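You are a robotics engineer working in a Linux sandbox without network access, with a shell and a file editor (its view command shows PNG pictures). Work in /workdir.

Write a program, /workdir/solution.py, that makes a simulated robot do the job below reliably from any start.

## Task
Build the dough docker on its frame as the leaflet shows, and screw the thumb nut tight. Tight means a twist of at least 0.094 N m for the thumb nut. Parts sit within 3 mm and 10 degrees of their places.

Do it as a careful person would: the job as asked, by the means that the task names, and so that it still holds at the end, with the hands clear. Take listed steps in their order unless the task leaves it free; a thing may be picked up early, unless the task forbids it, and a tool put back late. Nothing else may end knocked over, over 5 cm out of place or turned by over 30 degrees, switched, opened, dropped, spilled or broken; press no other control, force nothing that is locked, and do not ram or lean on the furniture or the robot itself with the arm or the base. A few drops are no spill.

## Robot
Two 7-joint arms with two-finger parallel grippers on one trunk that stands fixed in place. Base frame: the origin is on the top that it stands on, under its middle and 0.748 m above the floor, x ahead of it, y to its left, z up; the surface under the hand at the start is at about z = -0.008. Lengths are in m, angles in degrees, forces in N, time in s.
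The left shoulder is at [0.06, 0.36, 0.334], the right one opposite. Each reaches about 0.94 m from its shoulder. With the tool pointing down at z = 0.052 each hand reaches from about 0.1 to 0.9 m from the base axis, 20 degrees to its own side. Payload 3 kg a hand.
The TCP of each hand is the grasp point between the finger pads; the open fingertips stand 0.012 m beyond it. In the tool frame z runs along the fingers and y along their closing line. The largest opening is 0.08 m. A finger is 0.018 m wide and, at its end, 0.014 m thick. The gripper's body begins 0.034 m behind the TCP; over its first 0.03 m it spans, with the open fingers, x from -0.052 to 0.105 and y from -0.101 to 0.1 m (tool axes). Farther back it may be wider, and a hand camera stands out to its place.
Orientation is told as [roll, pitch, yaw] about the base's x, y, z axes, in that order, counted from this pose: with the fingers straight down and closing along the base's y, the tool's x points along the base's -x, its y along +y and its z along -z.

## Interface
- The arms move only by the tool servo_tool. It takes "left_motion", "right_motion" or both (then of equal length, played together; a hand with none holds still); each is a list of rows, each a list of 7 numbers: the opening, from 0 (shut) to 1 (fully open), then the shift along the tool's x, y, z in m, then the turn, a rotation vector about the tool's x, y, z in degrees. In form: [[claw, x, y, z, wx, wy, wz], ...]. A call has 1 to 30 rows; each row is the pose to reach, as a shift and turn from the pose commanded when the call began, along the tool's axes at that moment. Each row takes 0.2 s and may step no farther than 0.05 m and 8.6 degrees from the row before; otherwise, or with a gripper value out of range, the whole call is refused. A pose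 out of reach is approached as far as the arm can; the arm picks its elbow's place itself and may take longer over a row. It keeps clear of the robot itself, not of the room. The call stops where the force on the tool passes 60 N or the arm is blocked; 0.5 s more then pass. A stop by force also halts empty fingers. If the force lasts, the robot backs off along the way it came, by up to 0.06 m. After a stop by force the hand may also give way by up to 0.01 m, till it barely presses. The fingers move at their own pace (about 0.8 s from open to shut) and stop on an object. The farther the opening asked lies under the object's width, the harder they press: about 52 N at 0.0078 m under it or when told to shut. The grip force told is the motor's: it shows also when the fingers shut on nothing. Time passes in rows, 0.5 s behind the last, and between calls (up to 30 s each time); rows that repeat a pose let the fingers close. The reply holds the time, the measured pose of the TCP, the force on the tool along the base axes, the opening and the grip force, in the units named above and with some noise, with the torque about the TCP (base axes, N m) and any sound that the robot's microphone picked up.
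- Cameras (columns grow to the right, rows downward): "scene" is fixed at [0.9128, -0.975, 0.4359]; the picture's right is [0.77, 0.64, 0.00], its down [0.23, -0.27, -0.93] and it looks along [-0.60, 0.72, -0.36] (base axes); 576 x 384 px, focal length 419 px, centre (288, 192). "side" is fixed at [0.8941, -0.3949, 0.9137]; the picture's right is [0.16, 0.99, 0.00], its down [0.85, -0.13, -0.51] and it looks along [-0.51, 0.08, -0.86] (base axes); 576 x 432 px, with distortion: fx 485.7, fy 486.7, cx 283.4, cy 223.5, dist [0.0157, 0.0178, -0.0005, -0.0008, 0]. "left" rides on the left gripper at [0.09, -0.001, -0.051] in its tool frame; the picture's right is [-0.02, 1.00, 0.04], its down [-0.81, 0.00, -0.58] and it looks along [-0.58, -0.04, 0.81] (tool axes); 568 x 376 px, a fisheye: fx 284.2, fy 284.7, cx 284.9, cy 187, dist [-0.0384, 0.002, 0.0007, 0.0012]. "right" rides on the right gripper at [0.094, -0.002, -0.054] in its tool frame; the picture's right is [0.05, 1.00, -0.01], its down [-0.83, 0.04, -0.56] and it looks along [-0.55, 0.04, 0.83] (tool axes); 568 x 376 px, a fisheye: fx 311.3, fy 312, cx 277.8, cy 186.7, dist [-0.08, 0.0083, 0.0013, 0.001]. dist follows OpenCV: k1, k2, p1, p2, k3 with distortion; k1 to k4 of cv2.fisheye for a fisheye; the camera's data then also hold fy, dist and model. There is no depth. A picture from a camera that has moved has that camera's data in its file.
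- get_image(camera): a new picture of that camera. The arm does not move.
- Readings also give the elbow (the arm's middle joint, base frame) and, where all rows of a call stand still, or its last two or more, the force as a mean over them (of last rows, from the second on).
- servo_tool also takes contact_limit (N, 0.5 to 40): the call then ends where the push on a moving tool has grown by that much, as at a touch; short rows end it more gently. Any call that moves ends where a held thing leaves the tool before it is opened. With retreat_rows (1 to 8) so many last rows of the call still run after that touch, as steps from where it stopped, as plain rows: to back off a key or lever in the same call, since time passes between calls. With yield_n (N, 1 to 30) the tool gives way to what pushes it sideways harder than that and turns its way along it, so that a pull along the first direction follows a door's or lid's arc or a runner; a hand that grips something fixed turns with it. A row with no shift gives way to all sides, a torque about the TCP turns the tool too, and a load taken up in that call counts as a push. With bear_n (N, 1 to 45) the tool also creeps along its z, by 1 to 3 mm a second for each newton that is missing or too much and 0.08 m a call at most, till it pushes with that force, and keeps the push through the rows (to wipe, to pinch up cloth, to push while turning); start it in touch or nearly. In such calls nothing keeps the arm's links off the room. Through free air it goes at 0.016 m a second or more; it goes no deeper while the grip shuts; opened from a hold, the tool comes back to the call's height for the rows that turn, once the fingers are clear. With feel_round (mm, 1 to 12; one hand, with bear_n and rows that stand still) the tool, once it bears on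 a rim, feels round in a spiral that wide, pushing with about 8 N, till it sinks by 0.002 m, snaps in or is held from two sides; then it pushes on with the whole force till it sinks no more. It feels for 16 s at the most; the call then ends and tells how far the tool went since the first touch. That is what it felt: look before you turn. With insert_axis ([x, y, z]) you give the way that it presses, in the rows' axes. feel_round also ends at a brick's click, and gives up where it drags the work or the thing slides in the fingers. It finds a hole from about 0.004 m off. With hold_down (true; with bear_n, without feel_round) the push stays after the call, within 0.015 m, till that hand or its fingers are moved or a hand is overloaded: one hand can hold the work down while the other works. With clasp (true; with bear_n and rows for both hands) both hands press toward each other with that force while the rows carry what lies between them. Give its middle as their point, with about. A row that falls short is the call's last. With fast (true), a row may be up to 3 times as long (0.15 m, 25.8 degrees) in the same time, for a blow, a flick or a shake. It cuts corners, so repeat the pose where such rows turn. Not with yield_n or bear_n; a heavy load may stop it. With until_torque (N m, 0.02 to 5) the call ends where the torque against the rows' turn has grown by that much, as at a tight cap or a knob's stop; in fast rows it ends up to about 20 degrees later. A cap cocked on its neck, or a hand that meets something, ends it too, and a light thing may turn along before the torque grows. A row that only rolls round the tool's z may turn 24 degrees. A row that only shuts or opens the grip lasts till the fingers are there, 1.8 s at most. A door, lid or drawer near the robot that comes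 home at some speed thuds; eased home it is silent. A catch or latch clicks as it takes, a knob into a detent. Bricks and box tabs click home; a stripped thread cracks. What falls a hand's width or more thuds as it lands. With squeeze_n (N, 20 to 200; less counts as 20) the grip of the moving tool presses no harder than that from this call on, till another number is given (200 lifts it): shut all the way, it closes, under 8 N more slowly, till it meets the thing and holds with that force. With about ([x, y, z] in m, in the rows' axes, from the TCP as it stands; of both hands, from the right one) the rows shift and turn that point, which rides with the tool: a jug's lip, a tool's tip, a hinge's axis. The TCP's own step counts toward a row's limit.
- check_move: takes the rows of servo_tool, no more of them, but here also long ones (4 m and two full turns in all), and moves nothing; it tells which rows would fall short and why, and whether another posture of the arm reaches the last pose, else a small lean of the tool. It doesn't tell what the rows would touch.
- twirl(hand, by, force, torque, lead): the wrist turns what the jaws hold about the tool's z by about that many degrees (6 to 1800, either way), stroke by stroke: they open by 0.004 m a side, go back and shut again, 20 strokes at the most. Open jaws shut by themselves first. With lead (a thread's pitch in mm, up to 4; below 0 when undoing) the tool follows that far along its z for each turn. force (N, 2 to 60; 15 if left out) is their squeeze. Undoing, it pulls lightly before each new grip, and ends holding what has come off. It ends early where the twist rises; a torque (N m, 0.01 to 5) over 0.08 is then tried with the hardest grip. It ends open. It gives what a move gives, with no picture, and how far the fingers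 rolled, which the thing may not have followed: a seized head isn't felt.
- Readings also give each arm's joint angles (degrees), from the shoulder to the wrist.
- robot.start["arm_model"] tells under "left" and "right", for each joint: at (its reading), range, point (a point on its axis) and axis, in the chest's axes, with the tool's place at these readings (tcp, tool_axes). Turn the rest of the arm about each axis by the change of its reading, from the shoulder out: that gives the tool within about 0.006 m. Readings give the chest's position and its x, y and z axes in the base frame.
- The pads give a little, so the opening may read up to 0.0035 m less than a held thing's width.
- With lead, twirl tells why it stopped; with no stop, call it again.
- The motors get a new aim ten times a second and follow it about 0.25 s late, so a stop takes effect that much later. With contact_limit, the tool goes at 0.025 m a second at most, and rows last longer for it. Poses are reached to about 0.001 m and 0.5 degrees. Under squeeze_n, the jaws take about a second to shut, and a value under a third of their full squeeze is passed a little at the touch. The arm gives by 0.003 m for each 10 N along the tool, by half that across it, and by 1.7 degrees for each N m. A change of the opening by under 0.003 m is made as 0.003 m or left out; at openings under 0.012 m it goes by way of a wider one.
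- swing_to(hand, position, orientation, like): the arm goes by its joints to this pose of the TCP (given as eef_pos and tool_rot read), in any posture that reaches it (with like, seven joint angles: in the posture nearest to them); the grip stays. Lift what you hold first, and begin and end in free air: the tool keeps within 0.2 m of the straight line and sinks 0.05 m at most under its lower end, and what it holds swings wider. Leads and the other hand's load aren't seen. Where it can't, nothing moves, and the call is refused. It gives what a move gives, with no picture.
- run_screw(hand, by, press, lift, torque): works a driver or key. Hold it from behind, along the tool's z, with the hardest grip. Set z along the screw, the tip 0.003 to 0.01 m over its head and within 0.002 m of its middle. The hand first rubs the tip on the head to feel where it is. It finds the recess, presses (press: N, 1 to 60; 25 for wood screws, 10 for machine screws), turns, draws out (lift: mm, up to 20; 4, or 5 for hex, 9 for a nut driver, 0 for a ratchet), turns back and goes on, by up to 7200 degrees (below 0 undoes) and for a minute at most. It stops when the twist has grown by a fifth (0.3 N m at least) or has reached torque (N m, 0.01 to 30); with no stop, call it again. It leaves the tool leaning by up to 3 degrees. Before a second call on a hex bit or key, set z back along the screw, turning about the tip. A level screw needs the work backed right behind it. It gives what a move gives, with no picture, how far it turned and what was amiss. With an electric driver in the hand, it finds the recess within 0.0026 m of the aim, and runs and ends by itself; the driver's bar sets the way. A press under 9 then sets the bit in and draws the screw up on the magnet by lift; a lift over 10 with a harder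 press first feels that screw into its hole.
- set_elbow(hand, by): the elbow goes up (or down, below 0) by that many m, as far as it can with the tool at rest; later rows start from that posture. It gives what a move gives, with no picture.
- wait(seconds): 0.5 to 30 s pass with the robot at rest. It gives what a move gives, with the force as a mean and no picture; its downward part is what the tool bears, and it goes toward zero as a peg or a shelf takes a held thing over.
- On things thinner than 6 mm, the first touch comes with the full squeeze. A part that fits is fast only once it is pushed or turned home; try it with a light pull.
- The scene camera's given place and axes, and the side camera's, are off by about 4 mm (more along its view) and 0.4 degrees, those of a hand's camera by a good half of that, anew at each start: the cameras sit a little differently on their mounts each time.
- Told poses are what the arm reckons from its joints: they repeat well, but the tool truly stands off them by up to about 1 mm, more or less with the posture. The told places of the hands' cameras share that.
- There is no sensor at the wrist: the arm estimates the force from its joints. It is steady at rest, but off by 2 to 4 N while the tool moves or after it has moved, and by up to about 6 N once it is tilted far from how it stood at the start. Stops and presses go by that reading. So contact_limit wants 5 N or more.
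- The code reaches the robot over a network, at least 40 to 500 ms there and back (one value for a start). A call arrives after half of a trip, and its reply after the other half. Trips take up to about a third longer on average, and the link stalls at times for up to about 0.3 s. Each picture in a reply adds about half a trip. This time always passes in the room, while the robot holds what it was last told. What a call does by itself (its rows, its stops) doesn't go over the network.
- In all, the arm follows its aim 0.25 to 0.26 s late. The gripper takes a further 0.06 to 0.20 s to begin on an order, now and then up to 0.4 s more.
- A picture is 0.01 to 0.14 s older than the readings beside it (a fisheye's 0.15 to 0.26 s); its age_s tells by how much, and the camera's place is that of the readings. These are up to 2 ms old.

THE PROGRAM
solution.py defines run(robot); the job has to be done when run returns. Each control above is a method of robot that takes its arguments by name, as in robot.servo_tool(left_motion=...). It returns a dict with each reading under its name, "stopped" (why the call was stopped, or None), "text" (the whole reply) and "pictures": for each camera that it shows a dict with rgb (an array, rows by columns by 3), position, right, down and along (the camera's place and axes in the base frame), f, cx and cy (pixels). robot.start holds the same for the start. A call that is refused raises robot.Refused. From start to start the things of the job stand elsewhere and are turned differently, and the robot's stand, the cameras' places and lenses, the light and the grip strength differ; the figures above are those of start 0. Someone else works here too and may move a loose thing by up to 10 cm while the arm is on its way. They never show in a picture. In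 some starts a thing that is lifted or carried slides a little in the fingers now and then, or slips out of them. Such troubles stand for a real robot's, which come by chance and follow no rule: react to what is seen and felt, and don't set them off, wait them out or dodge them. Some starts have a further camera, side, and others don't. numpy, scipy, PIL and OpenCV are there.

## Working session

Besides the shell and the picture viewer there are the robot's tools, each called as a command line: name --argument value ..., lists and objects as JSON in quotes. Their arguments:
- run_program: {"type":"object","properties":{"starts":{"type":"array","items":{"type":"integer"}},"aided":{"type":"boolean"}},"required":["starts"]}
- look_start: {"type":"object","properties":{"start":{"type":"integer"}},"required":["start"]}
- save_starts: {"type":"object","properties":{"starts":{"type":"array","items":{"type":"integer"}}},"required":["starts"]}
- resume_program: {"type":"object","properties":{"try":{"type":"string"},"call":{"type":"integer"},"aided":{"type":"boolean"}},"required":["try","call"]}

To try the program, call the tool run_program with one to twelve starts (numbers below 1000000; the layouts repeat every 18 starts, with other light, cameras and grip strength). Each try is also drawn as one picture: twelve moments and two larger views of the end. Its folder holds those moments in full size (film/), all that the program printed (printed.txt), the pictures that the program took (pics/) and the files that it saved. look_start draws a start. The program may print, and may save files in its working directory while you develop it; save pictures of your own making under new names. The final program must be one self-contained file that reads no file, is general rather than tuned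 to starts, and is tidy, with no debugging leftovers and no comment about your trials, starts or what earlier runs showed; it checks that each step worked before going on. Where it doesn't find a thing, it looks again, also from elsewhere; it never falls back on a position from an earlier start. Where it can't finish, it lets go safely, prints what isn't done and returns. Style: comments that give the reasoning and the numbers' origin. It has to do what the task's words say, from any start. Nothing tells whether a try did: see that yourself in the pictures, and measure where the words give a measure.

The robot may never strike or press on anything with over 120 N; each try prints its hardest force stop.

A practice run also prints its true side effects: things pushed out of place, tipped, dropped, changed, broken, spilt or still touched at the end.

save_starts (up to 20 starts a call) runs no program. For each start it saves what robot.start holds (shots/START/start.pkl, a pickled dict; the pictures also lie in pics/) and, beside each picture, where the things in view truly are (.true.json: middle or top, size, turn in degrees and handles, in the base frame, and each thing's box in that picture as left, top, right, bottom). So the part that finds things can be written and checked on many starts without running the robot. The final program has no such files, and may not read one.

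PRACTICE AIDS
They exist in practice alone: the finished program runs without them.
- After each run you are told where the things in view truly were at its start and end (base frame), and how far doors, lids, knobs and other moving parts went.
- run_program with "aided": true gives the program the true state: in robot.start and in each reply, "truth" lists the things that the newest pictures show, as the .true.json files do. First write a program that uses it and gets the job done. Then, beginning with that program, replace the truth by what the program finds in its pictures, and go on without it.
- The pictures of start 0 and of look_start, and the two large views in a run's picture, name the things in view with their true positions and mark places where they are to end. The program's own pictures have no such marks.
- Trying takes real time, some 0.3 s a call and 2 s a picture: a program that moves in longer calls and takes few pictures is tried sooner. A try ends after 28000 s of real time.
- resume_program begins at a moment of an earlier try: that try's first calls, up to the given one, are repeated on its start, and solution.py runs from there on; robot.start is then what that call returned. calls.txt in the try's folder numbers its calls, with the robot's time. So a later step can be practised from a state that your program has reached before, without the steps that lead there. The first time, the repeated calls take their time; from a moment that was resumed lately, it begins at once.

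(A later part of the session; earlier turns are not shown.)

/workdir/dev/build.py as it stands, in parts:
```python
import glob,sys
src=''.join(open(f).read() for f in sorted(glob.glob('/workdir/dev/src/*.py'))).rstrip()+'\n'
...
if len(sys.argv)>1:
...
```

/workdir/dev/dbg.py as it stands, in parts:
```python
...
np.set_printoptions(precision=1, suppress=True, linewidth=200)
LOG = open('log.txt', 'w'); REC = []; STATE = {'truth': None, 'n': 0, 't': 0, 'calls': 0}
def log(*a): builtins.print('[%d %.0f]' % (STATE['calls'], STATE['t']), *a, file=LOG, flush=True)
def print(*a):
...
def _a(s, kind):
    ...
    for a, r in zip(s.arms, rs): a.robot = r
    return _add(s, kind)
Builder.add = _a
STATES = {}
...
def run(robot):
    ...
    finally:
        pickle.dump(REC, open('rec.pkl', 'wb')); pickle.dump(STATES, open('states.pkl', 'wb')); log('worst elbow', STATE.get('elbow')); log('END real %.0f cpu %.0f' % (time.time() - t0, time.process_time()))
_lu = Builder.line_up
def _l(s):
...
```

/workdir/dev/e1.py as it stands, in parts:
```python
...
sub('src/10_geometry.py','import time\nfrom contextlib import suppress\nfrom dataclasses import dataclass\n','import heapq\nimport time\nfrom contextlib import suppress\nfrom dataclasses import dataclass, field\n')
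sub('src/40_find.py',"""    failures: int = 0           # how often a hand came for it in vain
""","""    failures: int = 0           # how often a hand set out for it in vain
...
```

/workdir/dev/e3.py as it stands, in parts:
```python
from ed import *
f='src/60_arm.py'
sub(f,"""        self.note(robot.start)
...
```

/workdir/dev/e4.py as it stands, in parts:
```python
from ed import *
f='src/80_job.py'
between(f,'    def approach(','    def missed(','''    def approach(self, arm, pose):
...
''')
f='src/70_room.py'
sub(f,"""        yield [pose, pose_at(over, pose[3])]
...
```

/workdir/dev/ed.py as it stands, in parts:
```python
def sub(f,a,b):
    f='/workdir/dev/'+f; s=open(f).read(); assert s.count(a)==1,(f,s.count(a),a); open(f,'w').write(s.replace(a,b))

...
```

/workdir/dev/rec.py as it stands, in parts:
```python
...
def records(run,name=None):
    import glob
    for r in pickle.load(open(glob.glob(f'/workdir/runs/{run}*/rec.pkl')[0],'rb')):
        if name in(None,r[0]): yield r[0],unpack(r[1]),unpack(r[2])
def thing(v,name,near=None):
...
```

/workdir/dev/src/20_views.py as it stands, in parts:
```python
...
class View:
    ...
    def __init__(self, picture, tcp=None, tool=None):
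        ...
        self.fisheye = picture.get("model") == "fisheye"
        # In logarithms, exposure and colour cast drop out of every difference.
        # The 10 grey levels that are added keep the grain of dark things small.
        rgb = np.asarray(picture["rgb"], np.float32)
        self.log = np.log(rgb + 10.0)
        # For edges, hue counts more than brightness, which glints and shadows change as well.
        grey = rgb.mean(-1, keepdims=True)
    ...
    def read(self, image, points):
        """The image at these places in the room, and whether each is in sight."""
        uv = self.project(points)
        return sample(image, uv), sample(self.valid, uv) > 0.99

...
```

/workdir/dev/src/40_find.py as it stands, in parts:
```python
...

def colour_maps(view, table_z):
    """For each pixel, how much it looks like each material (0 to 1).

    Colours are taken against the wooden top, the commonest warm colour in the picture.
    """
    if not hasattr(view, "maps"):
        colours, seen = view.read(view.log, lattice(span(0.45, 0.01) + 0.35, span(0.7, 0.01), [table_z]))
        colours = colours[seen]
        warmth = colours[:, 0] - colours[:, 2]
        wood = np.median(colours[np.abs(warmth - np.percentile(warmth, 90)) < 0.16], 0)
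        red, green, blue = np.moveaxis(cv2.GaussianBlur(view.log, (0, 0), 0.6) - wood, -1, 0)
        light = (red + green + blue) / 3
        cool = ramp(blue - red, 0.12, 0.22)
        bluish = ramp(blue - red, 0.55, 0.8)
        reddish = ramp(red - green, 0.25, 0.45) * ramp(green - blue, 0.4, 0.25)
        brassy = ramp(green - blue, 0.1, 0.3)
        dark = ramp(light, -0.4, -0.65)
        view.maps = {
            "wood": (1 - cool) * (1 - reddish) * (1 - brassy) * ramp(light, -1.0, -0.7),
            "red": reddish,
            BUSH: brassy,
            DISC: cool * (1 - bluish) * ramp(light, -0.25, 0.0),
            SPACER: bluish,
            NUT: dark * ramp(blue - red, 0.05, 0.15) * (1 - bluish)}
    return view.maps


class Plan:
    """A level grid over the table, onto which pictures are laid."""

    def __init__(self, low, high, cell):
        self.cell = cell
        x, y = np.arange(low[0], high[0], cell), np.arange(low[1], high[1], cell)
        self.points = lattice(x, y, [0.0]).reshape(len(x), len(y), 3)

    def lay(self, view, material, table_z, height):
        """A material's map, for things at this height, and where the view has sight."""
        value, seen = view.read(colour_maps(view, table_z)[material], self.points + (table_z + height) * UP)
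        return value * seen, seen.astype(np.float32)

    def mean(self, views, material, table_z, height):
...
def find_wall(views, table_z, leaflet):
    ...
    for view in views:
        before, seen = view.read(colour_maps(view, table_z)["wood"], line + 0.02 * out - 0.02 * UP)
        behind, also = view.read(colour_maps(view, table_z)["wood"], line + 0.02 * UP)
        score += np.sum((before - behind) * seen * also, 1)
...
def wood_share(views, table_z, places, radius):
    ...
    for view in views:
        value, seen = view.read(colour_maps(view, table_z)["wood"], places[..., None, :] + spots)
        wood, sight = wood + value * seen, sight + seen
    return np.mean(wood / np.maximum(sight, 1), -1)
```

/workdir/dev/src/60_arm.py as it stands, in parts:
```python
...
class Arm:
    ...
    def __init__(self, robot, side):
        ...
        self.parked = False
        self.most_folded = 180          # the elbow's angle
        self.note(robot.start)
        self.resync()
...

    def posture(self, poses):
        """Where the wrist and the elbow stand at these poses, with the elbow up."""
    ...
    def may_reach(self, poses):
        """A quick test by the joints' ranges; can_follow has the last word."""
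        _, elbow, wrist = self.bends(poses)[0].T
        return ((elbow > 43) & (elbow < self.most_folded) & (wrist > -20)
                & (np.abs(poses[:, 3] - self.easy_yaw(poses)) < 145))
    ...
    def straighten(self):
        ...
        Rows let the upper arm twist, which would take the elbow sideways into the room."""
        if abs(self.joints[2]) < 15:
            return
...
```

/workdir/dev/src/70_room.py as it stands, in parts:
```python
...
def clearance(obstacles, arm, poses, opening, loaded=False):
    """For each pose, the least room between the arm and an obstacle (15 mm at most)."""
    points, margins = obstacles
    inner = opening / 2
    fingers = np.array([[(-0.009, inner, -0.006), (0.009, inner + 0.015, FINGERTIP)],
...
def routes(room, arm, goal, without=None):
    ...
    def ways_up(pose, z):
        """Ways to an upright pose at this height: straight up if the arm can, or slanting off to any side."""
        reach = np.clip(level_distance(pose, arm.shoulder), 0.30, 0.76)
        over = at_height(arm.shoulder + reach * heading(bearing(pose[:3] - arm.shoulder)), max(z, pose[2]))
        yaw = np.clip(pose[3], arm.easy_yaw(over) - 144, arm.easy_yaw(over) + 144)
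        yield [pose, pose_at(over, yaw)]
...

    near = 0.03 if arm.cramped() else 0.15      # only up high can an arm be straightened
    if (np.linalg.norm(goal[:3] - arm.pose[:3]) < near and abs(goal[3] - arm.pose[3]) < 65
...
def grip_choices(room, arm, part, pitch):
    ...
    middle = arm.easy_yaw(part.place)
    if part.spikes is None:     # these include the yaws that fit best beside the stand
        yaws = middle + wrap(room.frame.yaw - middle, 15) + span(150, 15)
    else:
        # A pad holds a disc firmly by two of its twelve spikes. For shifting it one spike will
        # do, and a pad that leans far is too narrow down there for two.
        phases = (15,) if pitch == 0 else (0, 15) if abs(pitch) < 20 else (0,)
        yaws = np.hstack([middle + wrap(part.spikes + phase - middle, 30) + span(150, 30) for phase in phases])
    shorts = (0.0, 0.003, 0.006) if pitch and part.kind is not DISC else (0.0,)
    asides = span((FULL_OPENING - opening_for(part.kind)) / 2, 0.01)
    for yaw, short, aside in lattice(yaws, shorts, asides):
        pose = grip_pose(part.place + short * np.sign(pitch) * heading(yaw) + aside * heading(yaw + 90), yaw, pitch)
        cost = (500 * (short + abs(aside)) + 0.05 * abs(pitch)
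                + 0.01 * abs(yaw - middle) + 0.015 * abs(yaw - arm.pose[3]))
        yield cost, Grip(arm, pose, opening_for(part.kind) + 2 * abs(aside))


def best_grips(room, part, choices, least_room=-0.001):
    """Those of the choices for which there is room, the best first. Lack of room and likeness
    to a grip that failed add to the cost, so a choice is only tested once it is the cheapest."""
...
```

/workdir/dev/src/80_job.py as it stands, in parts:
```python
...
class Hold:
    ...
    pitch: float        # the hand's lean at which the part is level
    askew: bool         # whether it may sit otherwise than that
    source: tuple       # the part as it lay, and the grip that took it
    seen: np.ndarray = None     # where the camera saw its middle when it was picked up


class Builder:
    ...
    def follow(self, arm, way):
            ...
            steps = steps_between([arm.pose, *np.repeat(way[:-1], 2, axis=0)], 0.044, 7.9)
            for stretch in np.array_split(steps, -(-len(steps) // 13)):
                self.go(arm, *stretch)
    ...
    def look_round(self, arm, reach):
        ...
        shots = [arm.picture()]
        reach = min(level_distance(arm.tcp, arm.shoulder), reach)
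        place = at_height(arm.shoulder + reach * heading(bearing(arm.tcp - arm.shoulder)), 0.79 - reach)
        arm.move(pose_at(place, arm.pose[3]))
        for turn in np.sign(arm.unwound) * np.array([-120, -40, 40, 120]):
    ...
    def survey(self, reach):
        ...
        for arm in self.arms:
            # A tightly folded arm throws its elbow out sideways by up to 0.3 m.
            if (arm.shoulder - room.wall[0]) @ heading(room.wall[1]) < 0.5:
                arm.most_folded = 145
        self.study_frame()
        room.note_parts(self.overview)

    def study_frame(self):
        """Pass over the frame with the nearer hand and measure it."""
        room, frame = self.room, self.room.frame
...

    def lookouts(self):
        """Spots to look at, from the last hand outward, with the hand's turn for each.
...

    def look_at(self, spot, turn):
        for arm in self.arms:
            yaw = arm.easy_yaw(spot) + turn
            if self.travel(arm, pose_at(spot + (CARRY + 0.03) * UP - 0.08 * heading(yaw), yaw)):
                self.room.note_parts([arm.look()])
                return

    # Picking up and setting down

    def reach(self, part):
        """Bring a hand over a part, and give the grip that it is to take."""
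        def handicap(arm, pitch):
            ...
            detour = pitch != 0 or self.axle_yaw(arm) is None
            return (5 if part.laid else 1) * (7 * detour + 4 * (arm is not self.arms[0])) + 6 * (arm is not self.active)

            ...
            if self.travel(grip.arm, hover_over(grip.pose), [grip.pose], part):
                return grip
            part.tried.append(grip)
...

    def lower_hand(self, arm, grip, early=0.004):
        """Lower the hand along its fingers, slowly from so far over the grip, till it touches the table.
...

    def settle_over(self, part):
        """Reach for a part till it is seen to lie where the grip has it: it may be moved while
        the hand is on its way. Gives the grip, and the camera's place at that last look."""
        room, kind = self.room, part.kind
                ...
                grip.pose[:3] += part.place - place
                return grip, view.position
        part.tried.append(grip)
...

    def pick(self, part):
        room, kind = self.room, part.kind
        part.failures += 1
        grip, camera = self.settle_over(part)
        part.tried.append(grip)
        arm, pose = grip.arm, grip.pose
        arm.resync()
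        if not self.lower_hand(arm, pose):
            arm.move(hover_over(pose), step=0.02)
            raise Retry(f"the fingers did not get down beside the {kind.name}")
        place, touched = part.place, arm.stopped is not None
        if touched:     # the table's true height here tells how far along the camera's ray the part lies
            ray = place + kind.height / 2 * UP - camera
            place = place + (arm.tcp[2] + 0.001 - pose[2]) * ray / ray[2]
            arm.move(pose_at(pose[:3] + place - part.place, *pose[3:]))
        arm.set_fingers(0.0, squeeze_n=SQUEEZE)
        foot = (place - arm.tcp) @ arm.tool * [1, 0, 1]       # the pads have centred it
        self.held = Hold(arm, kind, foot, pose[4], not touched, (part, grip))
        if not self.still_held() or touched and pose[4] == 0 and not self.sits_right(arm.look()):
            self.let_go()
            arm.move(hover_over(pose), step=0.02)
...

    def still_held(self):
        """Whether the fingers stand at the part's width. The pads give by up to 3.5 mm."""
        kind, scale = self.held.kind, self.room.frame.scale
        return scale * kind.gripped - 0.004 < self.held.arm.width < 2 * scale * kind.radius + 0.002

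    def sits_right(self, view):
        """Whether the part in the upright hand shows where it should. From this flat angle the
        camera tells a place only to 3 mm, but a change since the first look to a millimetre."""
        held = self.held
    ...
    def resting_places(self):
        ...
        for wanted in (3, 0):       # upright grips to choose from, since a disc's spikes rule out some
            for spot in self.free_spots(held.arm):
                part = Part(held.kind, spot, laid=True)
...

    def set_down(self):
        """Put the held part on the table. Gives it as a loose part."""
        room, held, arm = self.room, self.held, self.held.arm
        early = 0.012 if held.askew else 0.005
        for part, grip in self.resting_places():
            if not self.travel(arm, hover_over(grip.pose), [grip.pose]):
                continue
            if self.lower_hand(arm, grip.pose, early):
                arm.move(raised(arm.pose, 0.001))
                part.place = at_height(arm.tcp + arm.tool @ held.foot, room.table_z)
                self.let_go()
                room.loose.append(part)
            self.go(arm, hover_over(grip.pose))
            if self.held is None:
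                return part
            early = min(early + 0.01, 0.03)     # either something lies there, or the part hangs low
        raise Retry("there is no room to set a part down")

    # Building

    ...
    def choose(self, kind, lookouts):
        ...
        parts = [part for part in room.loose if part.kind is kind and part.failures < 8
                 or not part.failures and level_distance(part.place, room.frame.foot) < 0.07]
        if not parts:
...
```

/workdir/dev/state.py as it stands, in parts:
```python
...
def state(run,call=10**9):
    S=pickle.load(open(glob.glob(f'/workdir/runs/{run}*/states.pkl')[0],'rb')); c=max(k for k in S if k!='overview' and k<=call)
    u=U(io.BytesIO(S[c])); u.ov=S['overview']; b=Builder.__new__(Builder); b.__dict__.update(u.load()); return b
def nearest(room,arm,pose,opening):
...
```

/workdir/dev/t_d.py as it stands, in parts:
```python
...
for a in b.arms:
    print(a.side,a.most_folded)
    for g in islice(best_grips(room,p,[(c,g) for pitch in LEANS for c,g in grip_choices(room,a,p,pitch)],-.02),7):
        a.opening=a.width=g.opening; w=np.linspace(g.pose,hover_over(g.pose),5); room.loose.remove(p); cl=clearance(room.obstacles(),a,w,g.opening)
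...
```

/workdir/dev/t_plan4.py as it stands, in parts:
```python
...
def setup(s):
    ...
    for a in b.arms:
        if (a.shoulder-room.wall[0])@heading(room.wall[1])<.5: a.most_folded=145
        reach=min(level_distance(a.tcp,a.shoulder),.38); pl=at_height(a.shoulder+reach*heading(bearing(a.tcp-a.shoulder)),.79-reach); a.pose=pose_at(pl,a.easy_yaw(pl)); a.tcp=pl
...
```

```bash
cd /workdir/dev; cat > /tmp/e.py <<'E'
import sys; sys.path.insert(0,'/workdir/dev')
from ed import *
J='src/80_job.py'; R='src/70_room.py'; A='src/60_arm.py'; P='/workdir/dev/'
between(P+J,'    def lower_hand','    def settle_over','''    def lower_hand(self, arm, grip):
        """Lower the hand along its fingers to a grip, feeling its way. Gives how far short it ends."""
        if arm.move(shifted(grip, [0, 0, -0.012]), step=0.005, contact_limit=TOUCH + 2):
            arm.resync()
            arm.move(grip, step=0.002, contact_limit=TOUCH + 2)
        return np.linalg.norm(arm.tcp - grip[:3])

''')
sub(J,"the hand is on its way. Gives the grip, and the camera's place at that last look.","the hand is on its way. Gives the grip.")
sub(J,"return grip, view.position","return grip")
between(P+J,'    def pick(','    def still_held','''    def pick(self, part):
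        kind = part.kind
        part.failures += 1
        grip = self.settle_over(part)
        part.tried.append(grip)
        arm, pose = grip.arm, grip.pose
        if self.lower_hand(arm, pose) > 0.002:
            arm.move(hover_over(pose), step=0.02)
            raise Retry(f"the fingers did not get down beside the {kind.name}")
        arm.set_fingers(0.0, squeeze_n=SQUEEZE)
        foot = (part.place - arm.tcp) @ arm.tool * [1, 0, 1]      # the pads have centred it
        self.held = Hold(arm, kind, foot, pose[4], (part, grip))
        if not self.still_held() or pose[4] == 0 and not self.sits_right(arm.look()):
            self.let_go()
            arm.move(hover_over(pose), step=0.02)
            raise Retry(f"the fingers did not close on the {kind.name} as they should")
        self.room.loose.remove(part)
        self.go(arm, hover_over(pose), step=0.02)

''')
sub(J,'''    askew: bool         # whether it may sit otherwise than that
    source: tuple       # the part as it lay, and the grip that took it
''','''    source: tuple       # the part as it lay, and the grip that took it
    askew: bool = False         # whether it may have shifted in the fingers since
''')
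between(P+J,'    def still_held','    def sits_right','''    def still_held(self):
        """Whether the fingers stand at the part's width. The pads give by up to 3.5 mm,
        and a leaning pad may sink in between a disc's spikes."""
        kind, scale = self.held.kind, self.room.frame.scale
        least = 2 * kind.face if self.held.pitch else kind.gripped
        return scale * least - 0.004 < self.held.arm.width < 2 * scale * kind.radius + 0.002

''')
between(P+J,'    def set_down','    # Building','''    def set_down(self):
        """Put the held part on the table. Gives it as a loose part."""
        room, held, arm = self.room, self.held, self.held.arm
        early = 0.006       # a part that has slid touches sooner
        for part, grip in self.resting_places():
            if not self.travel(arm, hover_over(grip.pose), [grip.pose]):
                continue
            if self.lower_hand(arm, raised(grip.pose, 0.001)) < early:
                part.place = at_height(arm.tcp + arm.tool @ held.foot, room.table_z)
                self.let_go()
                room.loose.append(part)
            self.go(arm, hover_over(grip.pose))
            if self.held is None:
                return part
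            early = min(early + 0.012, 0.03)    # either something lies there, or the part hangs lower still
        raise Retry("there is no room to set a part down")

''')
sub(J,"for spot in self.free_spots(held.arm):","for spot in self.free_spots(held.arm)[:60]:")
# calibration touch
sub(J,'''        room.note_parts(self.overview)

''','''        room.note_parts(self.overview)
        self.feel_table()

''')
sub(J,'''    def lookouts(self):''','''    def feel_table(self):
        """Touch the table till two spots agree on its height, so that later the fingertips can stop
        just short of it. An arm feels gently only half stretched and with its hand upright."""
        arm, heights = self.arms[0], []
        spots = self.free_spots(arm)
        for spot in spots[np.argsort(np.abs(level_distance(spots, arm.shoulder) - 0.53) // 0.1, kind="stable")]:
            for grip in islice(self.plain_grips(arm, Part(SPACER, spot), 0), 1):
                arm.opening = grip.opening
                if not self.travel(arm, hover_over(grip.pose), [grip.pose]):
                    continue
                if arm.move(raised(grip.pose, 0.006), step=0.005, contact_limit=TOUCH + 2):
                    if not arm.move(raised(grip.pose, -0.008), step=0.0007, contact_limit=TOUCH):
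                        heights.append(arm.tcp[2] - FINGERTIP)
                self.go(arm, hover_over(grip.pose))
            if len(heights) > 1 and np.ptp(heights[-2:]) < 0.0008:
                return self.room.set_table(np.mean(heights[-2:]))
        raise Retry("the table was not felt where it was seen")

    def lookouts(self):''')
# lookouts
between(P+J,'    def look_at(self','    # Picking up','''    def look_at(self, spot, turn):
        """Look for parts about this spot. The camera's view is wide, so the arm need not strain."""
        for arm in self.arms:
            yaw = arm.easy_yaw(spot) + turn
            place = arm.within(spot + (CARRY + 0.03) * UP - 0.08 * heading(yaw), 0.36, 0.72)
            if level_distance(spot, arm.shoulder) < 0.9 and self.travel(arm, pose_at(place, yaw)):
                self.room.note_parts([arm.look()])
                return

''')
sub(A,'''    def posture(self, poses):''','''    def within(self, place, least, most):
        """The nearest place at that height whose level distance from the shoulder lies between these."""
        reach = np.clip(level_distance(place, self.shoulder), least, most)
        return at_height(self.shoulder + reach * heading(bearing(place[:3] - self.shoulder)), place[2])

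    def posture(self, poses):''')
sub(R,'''        reach = np.clip(level_distance(pose, arm.shoulder), 0.30, 0.76)
        over = at_height(arm.shoulder + reach * heading(bearing(pose[:3] - arm.shoulder)), max(z, pose[2]))
''','''        over = arm.within(at_height(pose, max(z, pose[2])), 0.30, 0.76)
''')
sub(J,'''        reach = min(level_distance(arm.tcp, arm.shoulder), reach)
        place = at_height(arm.shoulder + reach * heading(bearing(arm.tcp - arm.shoulder)), 0.79 - reach)
''','''        place = arm.within(arm.tcp, 0.0, reach)
        place[2] = 0.79 - level_distance(place, arm.shoulder)
''')
sub(R,'''    near = 0.03 if''','''    if not arm.may_reach(goal[None]):
        return
    near = 0.03 if''')
# wall-side arm
sub(J,'''            # A tightly folded arm throws its elbow out sideways by up to 0.3 m.
            if (arm.shoulder - room.wall[0]) @ heading(room.wall[1]) < 0.5:
                arm.most_folded = 145
''','''            arm.by_wall = (arm.shoulder - room.wall[0]) @ heading(room.wall[1]) < 0.5
''')
sub(A,"        self.most_folded = 180          # the elbow's angle\n","        self.by_wall = False            # whether its elbow could get as far as the wall\n")
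sub(A,'''        """A quick test by the joints' ranges; can_follow has the last word."""''','''        """A quick test by the joints' ranges; can_follow has the last word.
        A tightly folded arm throws its elbow about, which will not do beside the wall."""''')
sub(A,"(elbow < self.most_folded)","(elbow < (153 if self.by_wall else 180))")
sub(J,"-(-len(steps) // 13)):","-(-len(steps) // (7 if arm.by_wall else 13))):")
sub(A,"if abs(self.joints[2]) < 15:","if abs(self.joints[2]) < (8 if self.by_wall else 15):")
# other shoulder
sub(R,'''    points, margins = obstacles
''','''    points = np.vstack([obstacles[0], arm.shoulder * [1, -1, 1]])      # and the other arm's shoulder
    margins = np.append(obstacles[1], 0.16)
''')
# grips
between(P+R,'    if part.spikes is None:     # these','def best_grips','''    if part.spikes is None:     # these include the yaws that fit best beside the stand
        first, drawbacks = room.frame.yaw, (0, 3, 0, 3)
    elif pitch == 0:            # a pad holds a disc firmly by two of its twelve spikes
        first, drawbacks = part.spikes + 15, (0,)
    else:                       # for shifting it one will do; a pad that leans far is too narrow for two
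        first, drawbacks = part.spikes, (0, 8, 0 if abs(pitch) < 20 else 8, 8)
    shorts = (0.0, 0.003, 0.006) if pitch and part.kind is not DISC else (0.0,)
    asides = span((FULL_OPENING - opening_for(part.kind)) / 2, 0.01)
    for phase, drawback in enumerate(drawbacks):
        yaws = middle + wrap(first + 7.5 * phase - middle, 30) + span(150, 30)
        for yaw, short, aside in lattice(yaws, shorts, asides):
            place = part.place + short * np.sign(pitch) * heading(yaw) + aside * heading(yaw + 90)
            cost = (drawback + 500 * abs(aside) + (500 + 50 * abs(pitch)) * short + 0.05 * abs(pitch)
                    + 0.01 * abs(yaw - middle) + 0.015 * abs(yaw - arm.pose[3]))
            yield cost, Grip(arm, grip_pose(place, yaw, pitch), opening_for(part.kind) + 2 * abs(aside))


''')
sub(J,"(7 * detour + 4 * (arm is not self.arms[0])) + 6 * (arm is not self.active)","(7 * detour + 12 * (arm is not self.arms[0])) + 4 * (arm is not self.active)")
sub(J,"or not part.failures and level_distance","or part.failures < 3 and level_distance")
E
python3 /tmp/e.py; python3 build.py; python3 lint.py; sed -i 's/a.most_folded=145/a.by_wall=True/' t_plan4.py; sed -i 's/b.__dict__.update(u.load()); return b/b.__dict__.update(u.load())\n    for a in b.arms:\n        if hasattr(a,"most_folded"): a.by_wall=a.most_folded<180\n    return b/' state.py; sed -i 's/a.most_folded/a.by_wall/; s/,-.02),7)/,-.02),4)/' t_d.py;  python3 t_d.py 025_start138 420 .052 -.204; python3 t_d.py 025_start160 1040 .06 .083;
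```

```text
long 1328 121
1659 lines
[  51.  -204.9   -2.2] -4.736419257166214 1
right False
  [47.8 43. ] 66 [ 9.5  8.5  9.2 11.2  7.3] (array([ 40.,   0., 110.]), np.float64(0.04)) [ 18.2 169.7  33.6] True
  [40.3 43. ] 66 [ 9.5 15.  15.  15.  15. ] (array([  72.7, -270. ,    2.8]), np.float64(0.011)) [ 18.8 170.9  31.2] True
  [40.3 43. ] 80 [ 9.5 15.  15.  14.6 13.8] (array([  72.7, -270. ,    2.8]), np.float64(0.011)) [ 19.1 170.4  31.2] True
  [47.8 43. ] 80 [ 4.  10.7 12.  14.9 13.6] (array([  86.2, -270. ,    2.8]), np.float64(0.011)) [ 17.9 170.1  33.6] True
left True
  [-147.2  -25. ] 66 [-14.  -10.5  -5.9  -2.    2.7] (array([-22.5,   0. , 300. ]), np.float64(0.03)) [ 37.1 127.9   3.2] True
  [-147.2  -25. ] 80 [-14.6  -8.1  -2.4   1.5   6. ] (array([  60. , -360. ,   57.8]), np.float64(0.09)) [ 37.6 126.7   4.1] True
  [-147.2  -25. ] 80 [-18.1 -14.3  -9.5  -5.3  -0.4] (array([-22.5,   0. , 300. ]), np.float64(0.03)) [ 36.6 129.1   2.4] True
  [-154.7  -25. ] 80 [-18.8 -13.5  -8.8  -3.6   1.9] (array([  60. , -360. ,   57.8]), np.float64(0.09)) [ 36.7 127.5   7.4] True
[ 231.1 -286.    -7.1] -10.793795596354459 3
right False
  [19.2 29. ] 66 [15. 15. 15. 15. 15.] (array([ 154.2, -283.8,   -2.1]), np.float64(0.011)) [ 13.7 170.4  24.9] True
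  [-10.8  36. ] 66 [10.1 10.1 10.1 10.1 10.1] (array([ 333.9, -180.3,   87.8]), np.float64(0.01)) [ 16.8 167.8  30.1] True
  [-10.8  43. ] 66 [10.1 10.1 10.1 10.1 10.1] (array([ 333.9, -180.3,   65.1]), np.float64(0.01)) [ 20.1 163.1  38.7] True
  [-40.8  43. ] 66 [15. 15. 15. 15. 15.] (array([ 154.2, -283.8,   -2.1]), np.float64(0.011)) [ 22.4 168.3  28.1] True
left True
  [-100.8  -25. ] 66 [11.5 15.  15.  15.  15. ] (array([ 154.2, -270. ,   -2.1]), np.float64(0.011)) [ 47.  110.8  -0.1] True
  [-100.8  -25. ] 80 [11.5 15.  15.  15.  15. ] (array([ 154.2, -270. ,   -2.1]), np.float64(0.011)) [ 47.3 110.    0.5] True
  [-10.8  36. ] 66 [ 5.7 10.1 10.1 10.1 10.1] (array([ 339.2, -162.8,  161.7]), np.float64(0.01)) [61.1 73.9 67.9] True
  [-10.8  36. ] 80 [ 7.5  9.9 12.9 15.  15. ] (array([ 339.2, -162.8,  161.7]), np.float64(0.01)) [62.2 71.7 68.9] True
```

```bash
cd /workdir/dev; grep -n "\.log\b\|colour_maps" src/*.py | cut -c1-150; cat > /tmp/e.py <<'E'
import sys; sys.path.insert(0,'/workdir/dev')
from ed import *
V='src/20_views.py'; F='src/40_find.py'; P='/workdir/dev/'
sub(V,'''        # In logarithms, exposure and colour cast drop out of every difference.
        # The 10 grey levels that are added keep the grain of dark things small.
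        rgb = np.asarray(picture["rgb"], np.float32)
        self.log = np.log(rgb + 10.0)
''','''        self.rgb, self.materials = np.asarray(picture["rgb"]), None
        rgb = self.rgb.astype(np.float32)
''')
sub(V,'''        uv = self.project(points)
        return sample''','''        pieces = np.array_split(points, 1 + points.size // 60000)       # to spare memory
        uv = np.concatenate([self.project(piece).astype(np.float32) for piece in pieces])
        return sample''')
between(P+F,'def colour_maps','class Plan','''def colour_maps(view, table_z):
    """For each pixel, how much it looks like each material (0 to 255).

    Colours are taken against the wooden top, the commonest warm colour in the picture. In
    logarithms, exposure and colour cast drop out; 10 grey levels more keep dark things' grain small.
    """
    log = np.log(view.rgb + np.float32(10))
    colours, seen = view.read(log, lattice(span(0.45, 0.01) + 0.35, span(0.7, 0.01), [table_z]))
    colours = colours[seen]
    warmth = colours[:, 0] - colours[:, 2]
    wood = np.median(colours[np.abs(warmth - np.percentile(warmth, 90)) < 0.16], 0)
    red, green, blue = np.moveaxis(cv2.GaussianBlur(log, (0, 0), 0.6) - wood, -1, 0)
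    light = (red + green + blue) / 3
    cool = ramp(blue - red, 0.12, 0.22)
    bluish = ramp(blue - red, 0.55, 0.8)
    reddish = ramp(red - green, 0.25, 0.45) * ramp(green - blue, 0.4, 0.25)
    brassy = ramp(green - blue, 0.1, 0.3)
    maps = {"wood": (1 - cool) * (1 - reddish) * (1 - brassy) * ramp(light, -1.0, -0.7),
            "red": reddish,
            BUSH: brassy,
            DISC: cool * (1 - bluish) * ramp(light, -0.25, 0.0),
            SPACER: bluish,
            NUT: ramp(light, -0.4, -0.65) * ramp(blue - red, 0.05, 0.15) * (1 - bluish)}
    return {material: np.uint8(255 * likeness) for material, likeness in maps.items()}


def material_at(view, material, places, table_z):
    """How much these places look like a material (0 to 1), and whether each is in sight."""
    if view.materials is None:
        view.materials = colour_maps(view, table_z)
    likeness, seen = view.read(view.materials[material], places)
    return likeness * seen / np.float32(255), seen.astype(np.float32)


''')
sub(F,'''        value, seen = view.read(colour_maps(view, table_z)[material], self.points + (table_z + height) * UP)
        return value * seen, seen.astype(np.float32)
''','''        return material_at(view, material, self.points + (table_z + height) * UP, table_z)
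''')
sub(F,'''view.read(colour_maps(view, table_z)["wood"], line + 0.02 * out - 0.02 * UP)''','''material_at(view, "wood", line + 0.02 * out - 0.02 * UP, table_z)''')
sub(F,'''view.read(colour_maps(view, table_z)["wood"], line + 0.02 * UP)''','''material_at(view, "wood", line + 0.02 * UP, table_z)''')
sub(F,'''        value, seen = view.read(colour_maps(view, table_z)["wood"], places[..., None, :] + spots)
        wood, sight = wood + value * seen, sight + seen''','''        likeness, seen = material_at(view, "wood", places[..., None, :] + spots, table_z)
        wood, sight = wood + likeness, sight + seen''')
sub('dbg.py',"REC = []; ","")
sub('dbg.py',"def log(*a)","""class REC:
    f = open('rec.pkl', 'wb')
    def append(r): pickle.dump(r, REC.f); REC.f.flush()
def log(*a)""")
sub('dbg.py',"pickle.dump(REC, open('rec.pkl', 'wb')); pickle.dump(STATES, open('states.pkl', 'wb')); ","")
sub('dbg.py',"    return _add(s, kind)","    pickle.dump(STATES, open('states.pkl', 'wb'))\n    return _add(s, kind)")
sub('rec.py',"""    for r in pickle.load(open(glob.glob(f'/workdir/runs/{run}*/rec.pkl')[0],'rb')):
        if name in(None,r[0]): yield r[0],unpack(r[1]),unpack(r[2])""","""    f=open(glob.glob(f'/workdir/runs/{run}*/rec.pkl')[0],'rb')
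    while f.peek(1):
        o=pickle.load(f)
        for r in o if isinstance(o,list) else [o]:
            if name in(None,r[0]): yield r[0],unpack(r[1]),unpack(r[2])""")
E
python3 /tmp/e.py; python3 build.py; python3 lint.py; sed -i 's/^find_frame(b.overview,room.table_z);/print(find_frame(b.overview,room.table_z),room.frame.foot*1e3,len(room.loose)); room.loose=[];/; s/m(.parts.)$/m(len(room.loose))/' t_mem.py; time python3 t_mem.py; df -h /workdir | tail -1; du -sh ../runs
```

```text
src/20_views.py:29:        self.log = np.log(rgb + 10.0)
src/40_find.py:59:def colour_maps(view, table_z):
src/40_find.py:65:        colours, seen = view.read(view.log, lattice(span(0.45, 0.01) + 0.35, span(0.7, 0.01), [table_z]))
src/40_find.py:69:        red, green, blue = np.moveaxis(cv2.GaussianBlur(view.log, (0, 0), 0.6) - wood, -1, 0)
src/40_find.py:96:        value, seen = view.read(colour_maps(view, table_z)[material], self.points + (table_z + height) * UP)
src/40_find.py:197:        before, seen = view.read(colour_maps(view, table_z)["wood"], line + 0.02 * out - 0.02 * UP)
src/40_find.py:198:        behind, also = view.read(colour_maps(view, table_z)["wood"], line + 0.02 * UP)
src/40_find.py:241:        value, seen = view.read(colour_maps(view, table_z)["wood"], places[..., None, :] + spots)
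1670 lines
import 78 78
state 154 143
Frame(foot=array([ 0.3, -0.2, -0. ]), yaw=np.float64(313.0), scale=np.float64(0.97), tip=None) [ 339.2 -162.8   -7.1] 14
frame 187 180
leaf 187 180
wall 187 181
14 276 192
/dev/vda        252G  6.6G   75G   9% /
4.9G	../runs
real	0m12.770s
user	0m12.982s
sys	0m0.224s
```

```bash
cd /workdir/dev; cat > x_phase.py <<'E'

_gc = grip_choices; FORCE = {}
def grip_choices(room, arm, part, pitch):
    for c, g in _gc(room, arm, part, pitch):
        if part is FORCE.get('part'):
            if pitch != FORCE['pitch'] or g.opening > opening_for(part.kind) + .001 or arm is not FORCE['arm']: continue
            if part.kind is DISC and part.spikes is not None and abs(wrap(g.pose[3] - part.spikes - FORCE['v'], 30)) > 1: continue
            if part.kind is not DISC and abs(mm(level_distance(g.pose, part.place)) - FORCE['v']) > .5: continue
        yield c, g
def build(s):
    s.survey(.38); arm = s.arms[0]; n = int(os.getcwd().split('start')[-1]) if 'start' in os.getcwd() else 0
    plan = [(DISC, [(p, v) for p in (43, 29, 15, -25) for v in (15, 7.5)] + [(43, 0), (36, 15), (22, 15)])]
    plan += [(BUSH, [(p, v) for p in (43, 22, -7, -25) for v in (6, 3)])]
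    for kind, combos in plan:
        part = min((p for p in s.room.loose if p.kind is kind), key=lambda p: abs(level_distance(p.place, arm.shoulder) - .55) - level_distance(p.place, s.room.frame.foot + .1 * heading(s.room.frame.yaw)))
        FORCE.clear(); s.pick(part); part = s.set_down()
        for pitch, v in combos:
            FORCE.update(part=part, pitch=pitch, v=v, arm=arm)
            try:
                s.pick(part); w = arm.width; h = arm.pose; s.go(arm, shifted(h, [0, 0, -.1]), h); view = arm.look()
                t = near_truth(view, kind.name, arm.tcp)
                builtins.print(kind.name[-4:], pitch, v, 'w %.0f %.0f' % (mm(w), mm(arm.width)), t and t['tilt'], t and mm(t['centre'] - (arm.tcp + arm.tool @ s.held.foot + kind.height / 2 * UP)).round())
                part = s.set_down()
            except Retry as e:
                builtins.print(kind.name[-4:], pitch, v, str(e)[:30])
                if s.held:
                    s.let_go(); part = s.choose(kind, s.lookouts())
import os
Builder.build = build
E
python3 build.py dbg.py x_phase.py
```

```text
(no output)
```

run_program --starts '[153,151]' --aided true

```text
start 153: the program ran to its end; ended at 640 s after 427 calls; force stops 0; side effects: none; picture: runs/028_start153/film.png
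truly, at the start (base frame, m): end bush middle [0.575, -0.257, -0.005], turned -153.0 degrees; spiked disc middle [0.284, -0.108, -0.004], turned -93.0 degrees; spacer middle [0.696, -0.343, -0.004], turned 91.0 degrees; spiked disc middle [0.189, 0.024, -0.004], turned 55.0 degrees; spacer middle [0.649, -0.41, -0.004], turned 37.0 degrees; spiked disc middle [0.402, -0.112, -0.004], turned -105.0 degrees; spacer middle [0.418, -0.296, -0.004], turned 48.0 degrees; spiked disc middle [0.409, 0.031, -0.004], turned 70.0 degrees; spacer middle [0.495, -0.097, -0.004], turned 50.0 degrees; spiked disc middle [0.691, -0.56, -0.004], turned -148.0 degrees; spacer middle [0.564, -0.143, -0.004], turned 77.0 degrees; spiked disc middle [0.285, -0.284, -0.004], turned -151.0 degrees; end bush middle [0.651, -0.343, -0.005], turned -26.0 degrees; thumb nut middle [0.457, -0.408, 0.001], turned -63.0 degrees; docker frame middle [0.5, -0.294, 0.084], turned -49.0 degrees; leaflet middle [0.738, -0.058, 0.129], turned -47.0 degrees
truly, at the end (base frame, m): end bush middle [0.575, -0.257, -0.005], turned -153.0 degrees; spiked disc middle [0.284, -0.108, -0.004], turned -93.0 degrees; spacer middle [0.696, -0.343, -0.004], turned 91.0 degrees; spiked disc middle [0.189, 0.024, -0.004], turned 55.0 degrees; spacer middle [0.649, -0.41, -0.004], turned 37.0 degrees; spiked disc middle [0.367, -0.003, -0.004], turned 86.0 degrees; spacer middle [0.418, -0.296, -0.004], turned 48.0 degrees; spiked disc middle [0.395, 0.094, -0.004], turned 98.0 degrees; spacer middle [0.495, -0.097, -0.004], turned 50.0 degrees; spiked disc middle [0.691, -0.56, -0.004], turned -148.0 degrees; spacer middle [0.564, -0.143, -0.004], turned 77.0 degrees; spiked disc middle [0.285, -0.284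, -0.004], turned -151.0 degrees; end bush middle [0.691, -0.279, -0.005], turned -66.0 degrees; thumb nut middle [0.457, -0.408, 0.001], turned -63.0 degrees
disc 43 15 w 50 50 0 [-1.  1. -0.]
disc 43 7.5 the spiked disc slipped out of
disc 29 15 w 40 40 24 [-3.  1.  6.]
disc 29 7.5 w 50 50 0 [0. 1. 0.]
disc 15 15 w 50 50 0 [0. 1. 0.]
disc 15 7.5 w 50 50 0 [-0.  0.  0.]
disc -25 15 w 41 41 12 [4. 1. 3.]
disc -25 7.5 w 50 50 0 [-4. -0.  0.]
disc 43 0 w 51 51 0 [-1. -0. -1.]
disc 36 15 w 32 32 34 [ 2. -2. 10.]
disc 22 15 w 50 50 0 [-1.  1.  0.]
bush 43 6 w 21 21 0 [-0. -2. -0.]
bush 43 3 w 21 21 0 [-1. -0.  0.]
bush 22 6 w 21 21 0 [ 0. -0.  1.]
bush 22 3 w 21 21 0 [-1.  0. -0.]
bush -7 6 w 21 21 0 [0. 1. 0.]
bush -7 3 w 21 21 0 [-0.  0.  0.]
bush -25 6 w 21 21 0 [-1.  0.  0.]
bush -25 3 w 21 21 0 [-1.  0. -0.]
Done: all parts are on the axle, and the thumb nut is tight.

start 151: the program ran to its end; ended at 666 s after 423 calls; force stops 1, the hardest at 60 N; side effects: none; picture: runs/028_start151/film.png
truly, at the start (base frame, m): end bush middle [0.431, -0.022, -0.005], turned -165.0 degrees; spiked disc middle [0.239, 0.538, -0.004], turned -101.0 degrees; spacer middle [0.28, -0.037, -0.004], turned -90.0 degrees; spiked disc middle [0.261, 0.649, -0.004], turned 152.0 degrees; spacer middle [0.373, -0.056, -0.004], turned -168.0 degrees; spiked disc middle [0.271, 0.444, -0.004], turned 152.0 degrees; spacer middle [0.376, 0.059, -0.004], turned 31.0 degrees; spiked disc middle [0.505, 0.434, -0.004], turned -81.0 degrees; spacer middle [0.487, 0.176, -0.004], turned 30.0 degrees; spiked disc middle [0.526, 0.285, -0.004], turned -161.0 degrees; spacer middle [0.291, 0.07, -0.004], turned 159.0 degrees; spiked disc middle [0.462, 0.588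, -0.004], turned -171.0 degrees; end bush middle [0.332, 0.371, -0.005], turned 37.0 degrees; thumb nut middle [0.252, 0.289, 0.001], turned 9.0 degrees; docker frame middle [0.392, 0.247, 0.08], turned -96.0 degrees; leaflet middle [0.715, 0.373, 0.131], turned -97.0 degrees
truly, at the end (base frame, m): end bush middle [0.522, 0.082, -0.005], turned 10.0 degrees; spiked disc middle [0.239, 0.538, -0.004], turned -101.0 degrees; spacer middle [0.28, -0.037, -0.004], turned -90.0 degrees; spiked disc middle [0.261, 0.649, -0.004], turned 152.0 degrees; spacer middle [0.315, -0.016, -0.004], turned -169.0 degrees; spiked disc middle [0.271, 0.444, -0.004], turned 152.0 degrees; spacer middle [0.376, 0.059, -0.004], turned 31.0 degrees; spiked disc middle [0.505, 0.434, -0.004], turned -81.0 degrees; spacer middle [0.487, 0.176, -0.004], turned 30.0 degrees; spiked disc middle [0.526, 0.285, -0.004], turned -161.0 degrees; spacer middle [0.291, 0.07, -0.004], turned 159.0 degrees; spiked disc middle [0.536, 0.664, -0.004], turned -23.0 degrees; end bush middle [0.332, 0.371, -0.005], turned 37.0 degrees; thumb nut middle [0.252, 0.289, 0.001], turned 9.0 degrees
disc 43 15 w 47 47 0 [ 1. -0.  0.]
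disc 43 7.5 w 40 40 5 [4. 3. 1.]
disc 29 15 w 38 38 7 [6. 1. 3.]
disc 29 7.5 w 48 48 0 [0. 1. 1.]
disc 15 15 w 47 47 0 [ 1. -0.  1.]
disc 15 7.5 w 48 48 0 [ 1.  0. -0.]
disc -25 15 w 5 0 0 [ 23.  -4. -53.]
disc -25 7.5 w 48 48 0 [1. 1. 0.]
disc 43 0 w 48 48 0 [1. 0. 1.]
disc 36 15 w 39 39 9 [4. 2. 4.]
disc 22 15 the fingers did not close on t
bush 43 6 w 20 20 0 [0. 0. 0.]
bush 43 3 w 20 20 0 [1. 0. 1.]
bush 22 6 w 20 20 0 [ 0. -0.  1.]
bush 22 3 w 20 20 0 [ 0. -1.  0.]
bush -7 6 w 20 20 0 [ 0. -0.  0.]
bush -7 3 w 20 20 0 [ 1. -1.  1.]
bush -25 6 w 19 19 0 [ 2. -2.  1.]
bush -25 3 w 20 20 0 [ 0. -1.  1.]
Done: all parts are on the axle, and the thumb nut is tight.
```

```bash
cd /workdir/dev; grep -m1 -B4 -A2 "hardest" ../runs/028_start151/log.txt | cut -c1-220; grep -h "contact_limit" ../runs/028_start153/log.txt | cut -c1-90 | head; grep -h "END" ../runs/028*/log.txt
```

```text
[189 299] part [546.4 562.6  -9.5] k 0.946 share 0.55 spiked disc true-fit [0.6 0.4 0.5] tilt 0 dyaw 0.5
[190 304]   ELBOW left 0.093 [-61.3, 39.7, 35.9, 138.8, 18.6, -10.7, -67.4]
[191 306]   ELBOW left 0.09 [-58.8, 41.3, 34.0, 137.3, 18.8, -11.4, -67.3]
[192 308]   ELBOW left 0.089 [-58.8, 40.9, 34.1, 137.5, 18.8, -11.4, -67.2]
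[192 308]   servo_tool {'squeeze_n': 30} [547.  562.5   9.8] F [-0.3, -1.3, 1.5] T [0.17, 0.21, 0.24] w 0.0389 stops so far: 1, the hardest at 60 N | stopped in row 1 (left hand): the force on the tool passed its limit a
[193 309]   ELBOW left 0.086 [-67.9, 30.6, 41.3, 144.9, 18.3, -7.4, -65.4]
[194 311]   ELBOW left 0.088 [-68.4, 30.8, 41.5, 144.7, 17.6, -7.0, -65.2]
[49 87]   servo_tool {'contact_limit': 6} [450.3 -51.3   3.5] F [-1.9, 0.3, 2.9] T [0.06, 
[54 96]   servo_tool {'contact_limit': 6} [364.5 -46.4   3.4] F [0.7, 0.4, 2.3] T [0.06, 0
[423 666] END real 705 cpu 49 MB 268
[427 640] END real 708 cpu 50 MB 271
```

```bash
cd /workdir/dev; cat > /tmp/e.py <<'E'
import sys; sys.path.insert(0,'/workdir/dev')
from ed import *
J='src/80_job.py'; R='src/70_room.py'; P='/workdir/dev/'
between(P+R,'def grip_choices','def best_grips','''def holds_on(room, part, pitch):
    """Ways for the pads to lie on a part: a yaw (give or take 30 degrees), how far
    short of the part's middle they stop, and a cost for being less sure or less usual."""
    if part.spikes is None:     # counted from the frame, to get the yaws that fit best beside it
        shorts = (0.0, 0.003, 0.006) if pitch and part.kind is not DISC else (0.0,)
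        return [(room.frame.yaw + turn, short, 3 * (turn % 15 > 0))
                for turn in (0, 7.5, 15, 22.5) for short in shorts]
    if pitch == 0:              # a pad holds a disc firmly by two of its twelve spikes
        holds = [(15, 0.0, 0)]
    elif abs(pitch) < 20:       # for shifting it one will do
        holds = [(15, 0.0, 0), (0, 0.0, 0), (7.5, 0.0, 4), (-7.5, 0.0, 4)]
    else:                       # this pad is too narrow down there for two, and would wedge in between them
        holds = [(0, 0.0, 0), (15, 0.007, 0), (7.5, 0.0015, 14), (-7.5, 0.0015, 14)]
    return np.add(holds, [part.spikes, 0, 0])


def grip_choices(room, arm, part, pitch):
    """Grips on a part with this lean, whether or not there is room for them, each with a cost.

    The lean is about the fingers' closing line, so the pads stay upright; it lets the hand
    stand away from the handle, the leaflet or the arm's own base. For more room still, the hand
    may stop short of the part's middle, or stand aside and sweep it in with one finger.
    """
    middle = arm.easy_yaw(part.place)
    asides = span((FULL_OPENING - opening_for(part.kind)) / 2, 0.01)
    for first, short, drawback in holds_on(room, part, pitch):
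        for yaw, aside in lattice(middle + wrap(first - middle, 30) + span(150, 30), asides):
            place = part.place + short * np.sign(pitch) * heading(yaw) + aside * heading(yaw + 90)
            cost = (drawback + 500 * abs(aside) + (500 + 20 * abs(pitch)) * short + 0.05 * abs(pitch)
                    + 0.01 * abs(yaw - middle) + 0.015 * abs(yaw - arm.pose[3]))
            yield cost, Grip(arm, grip_pose(place, yaw, pitch), opening_for(part.kind) + 2 * abs(aside))


''')
sub('x_phase.py',"[(p, v) for p in (43, 29, 15, -25) for v in (15, 7.5)] + [(43, 0), (36, 15), (22, 15)]","[(p, v) for p in (43, 36, 29, 22, -25) for v in (15, 7.5)] + [(43, -7.5), (-19, 15), (-13, 15), (43, 15)]")
sub('x_phase.py',"    plan += [(BUSH, [(p, v) for p in (43, 22, -7, -25) for v in (6, 3)])]\n","")
E
python3 /tmp/e.py; python3 build.py dbg.py x_phase.py; python3 lint.py
```

```text
1678 lines
```

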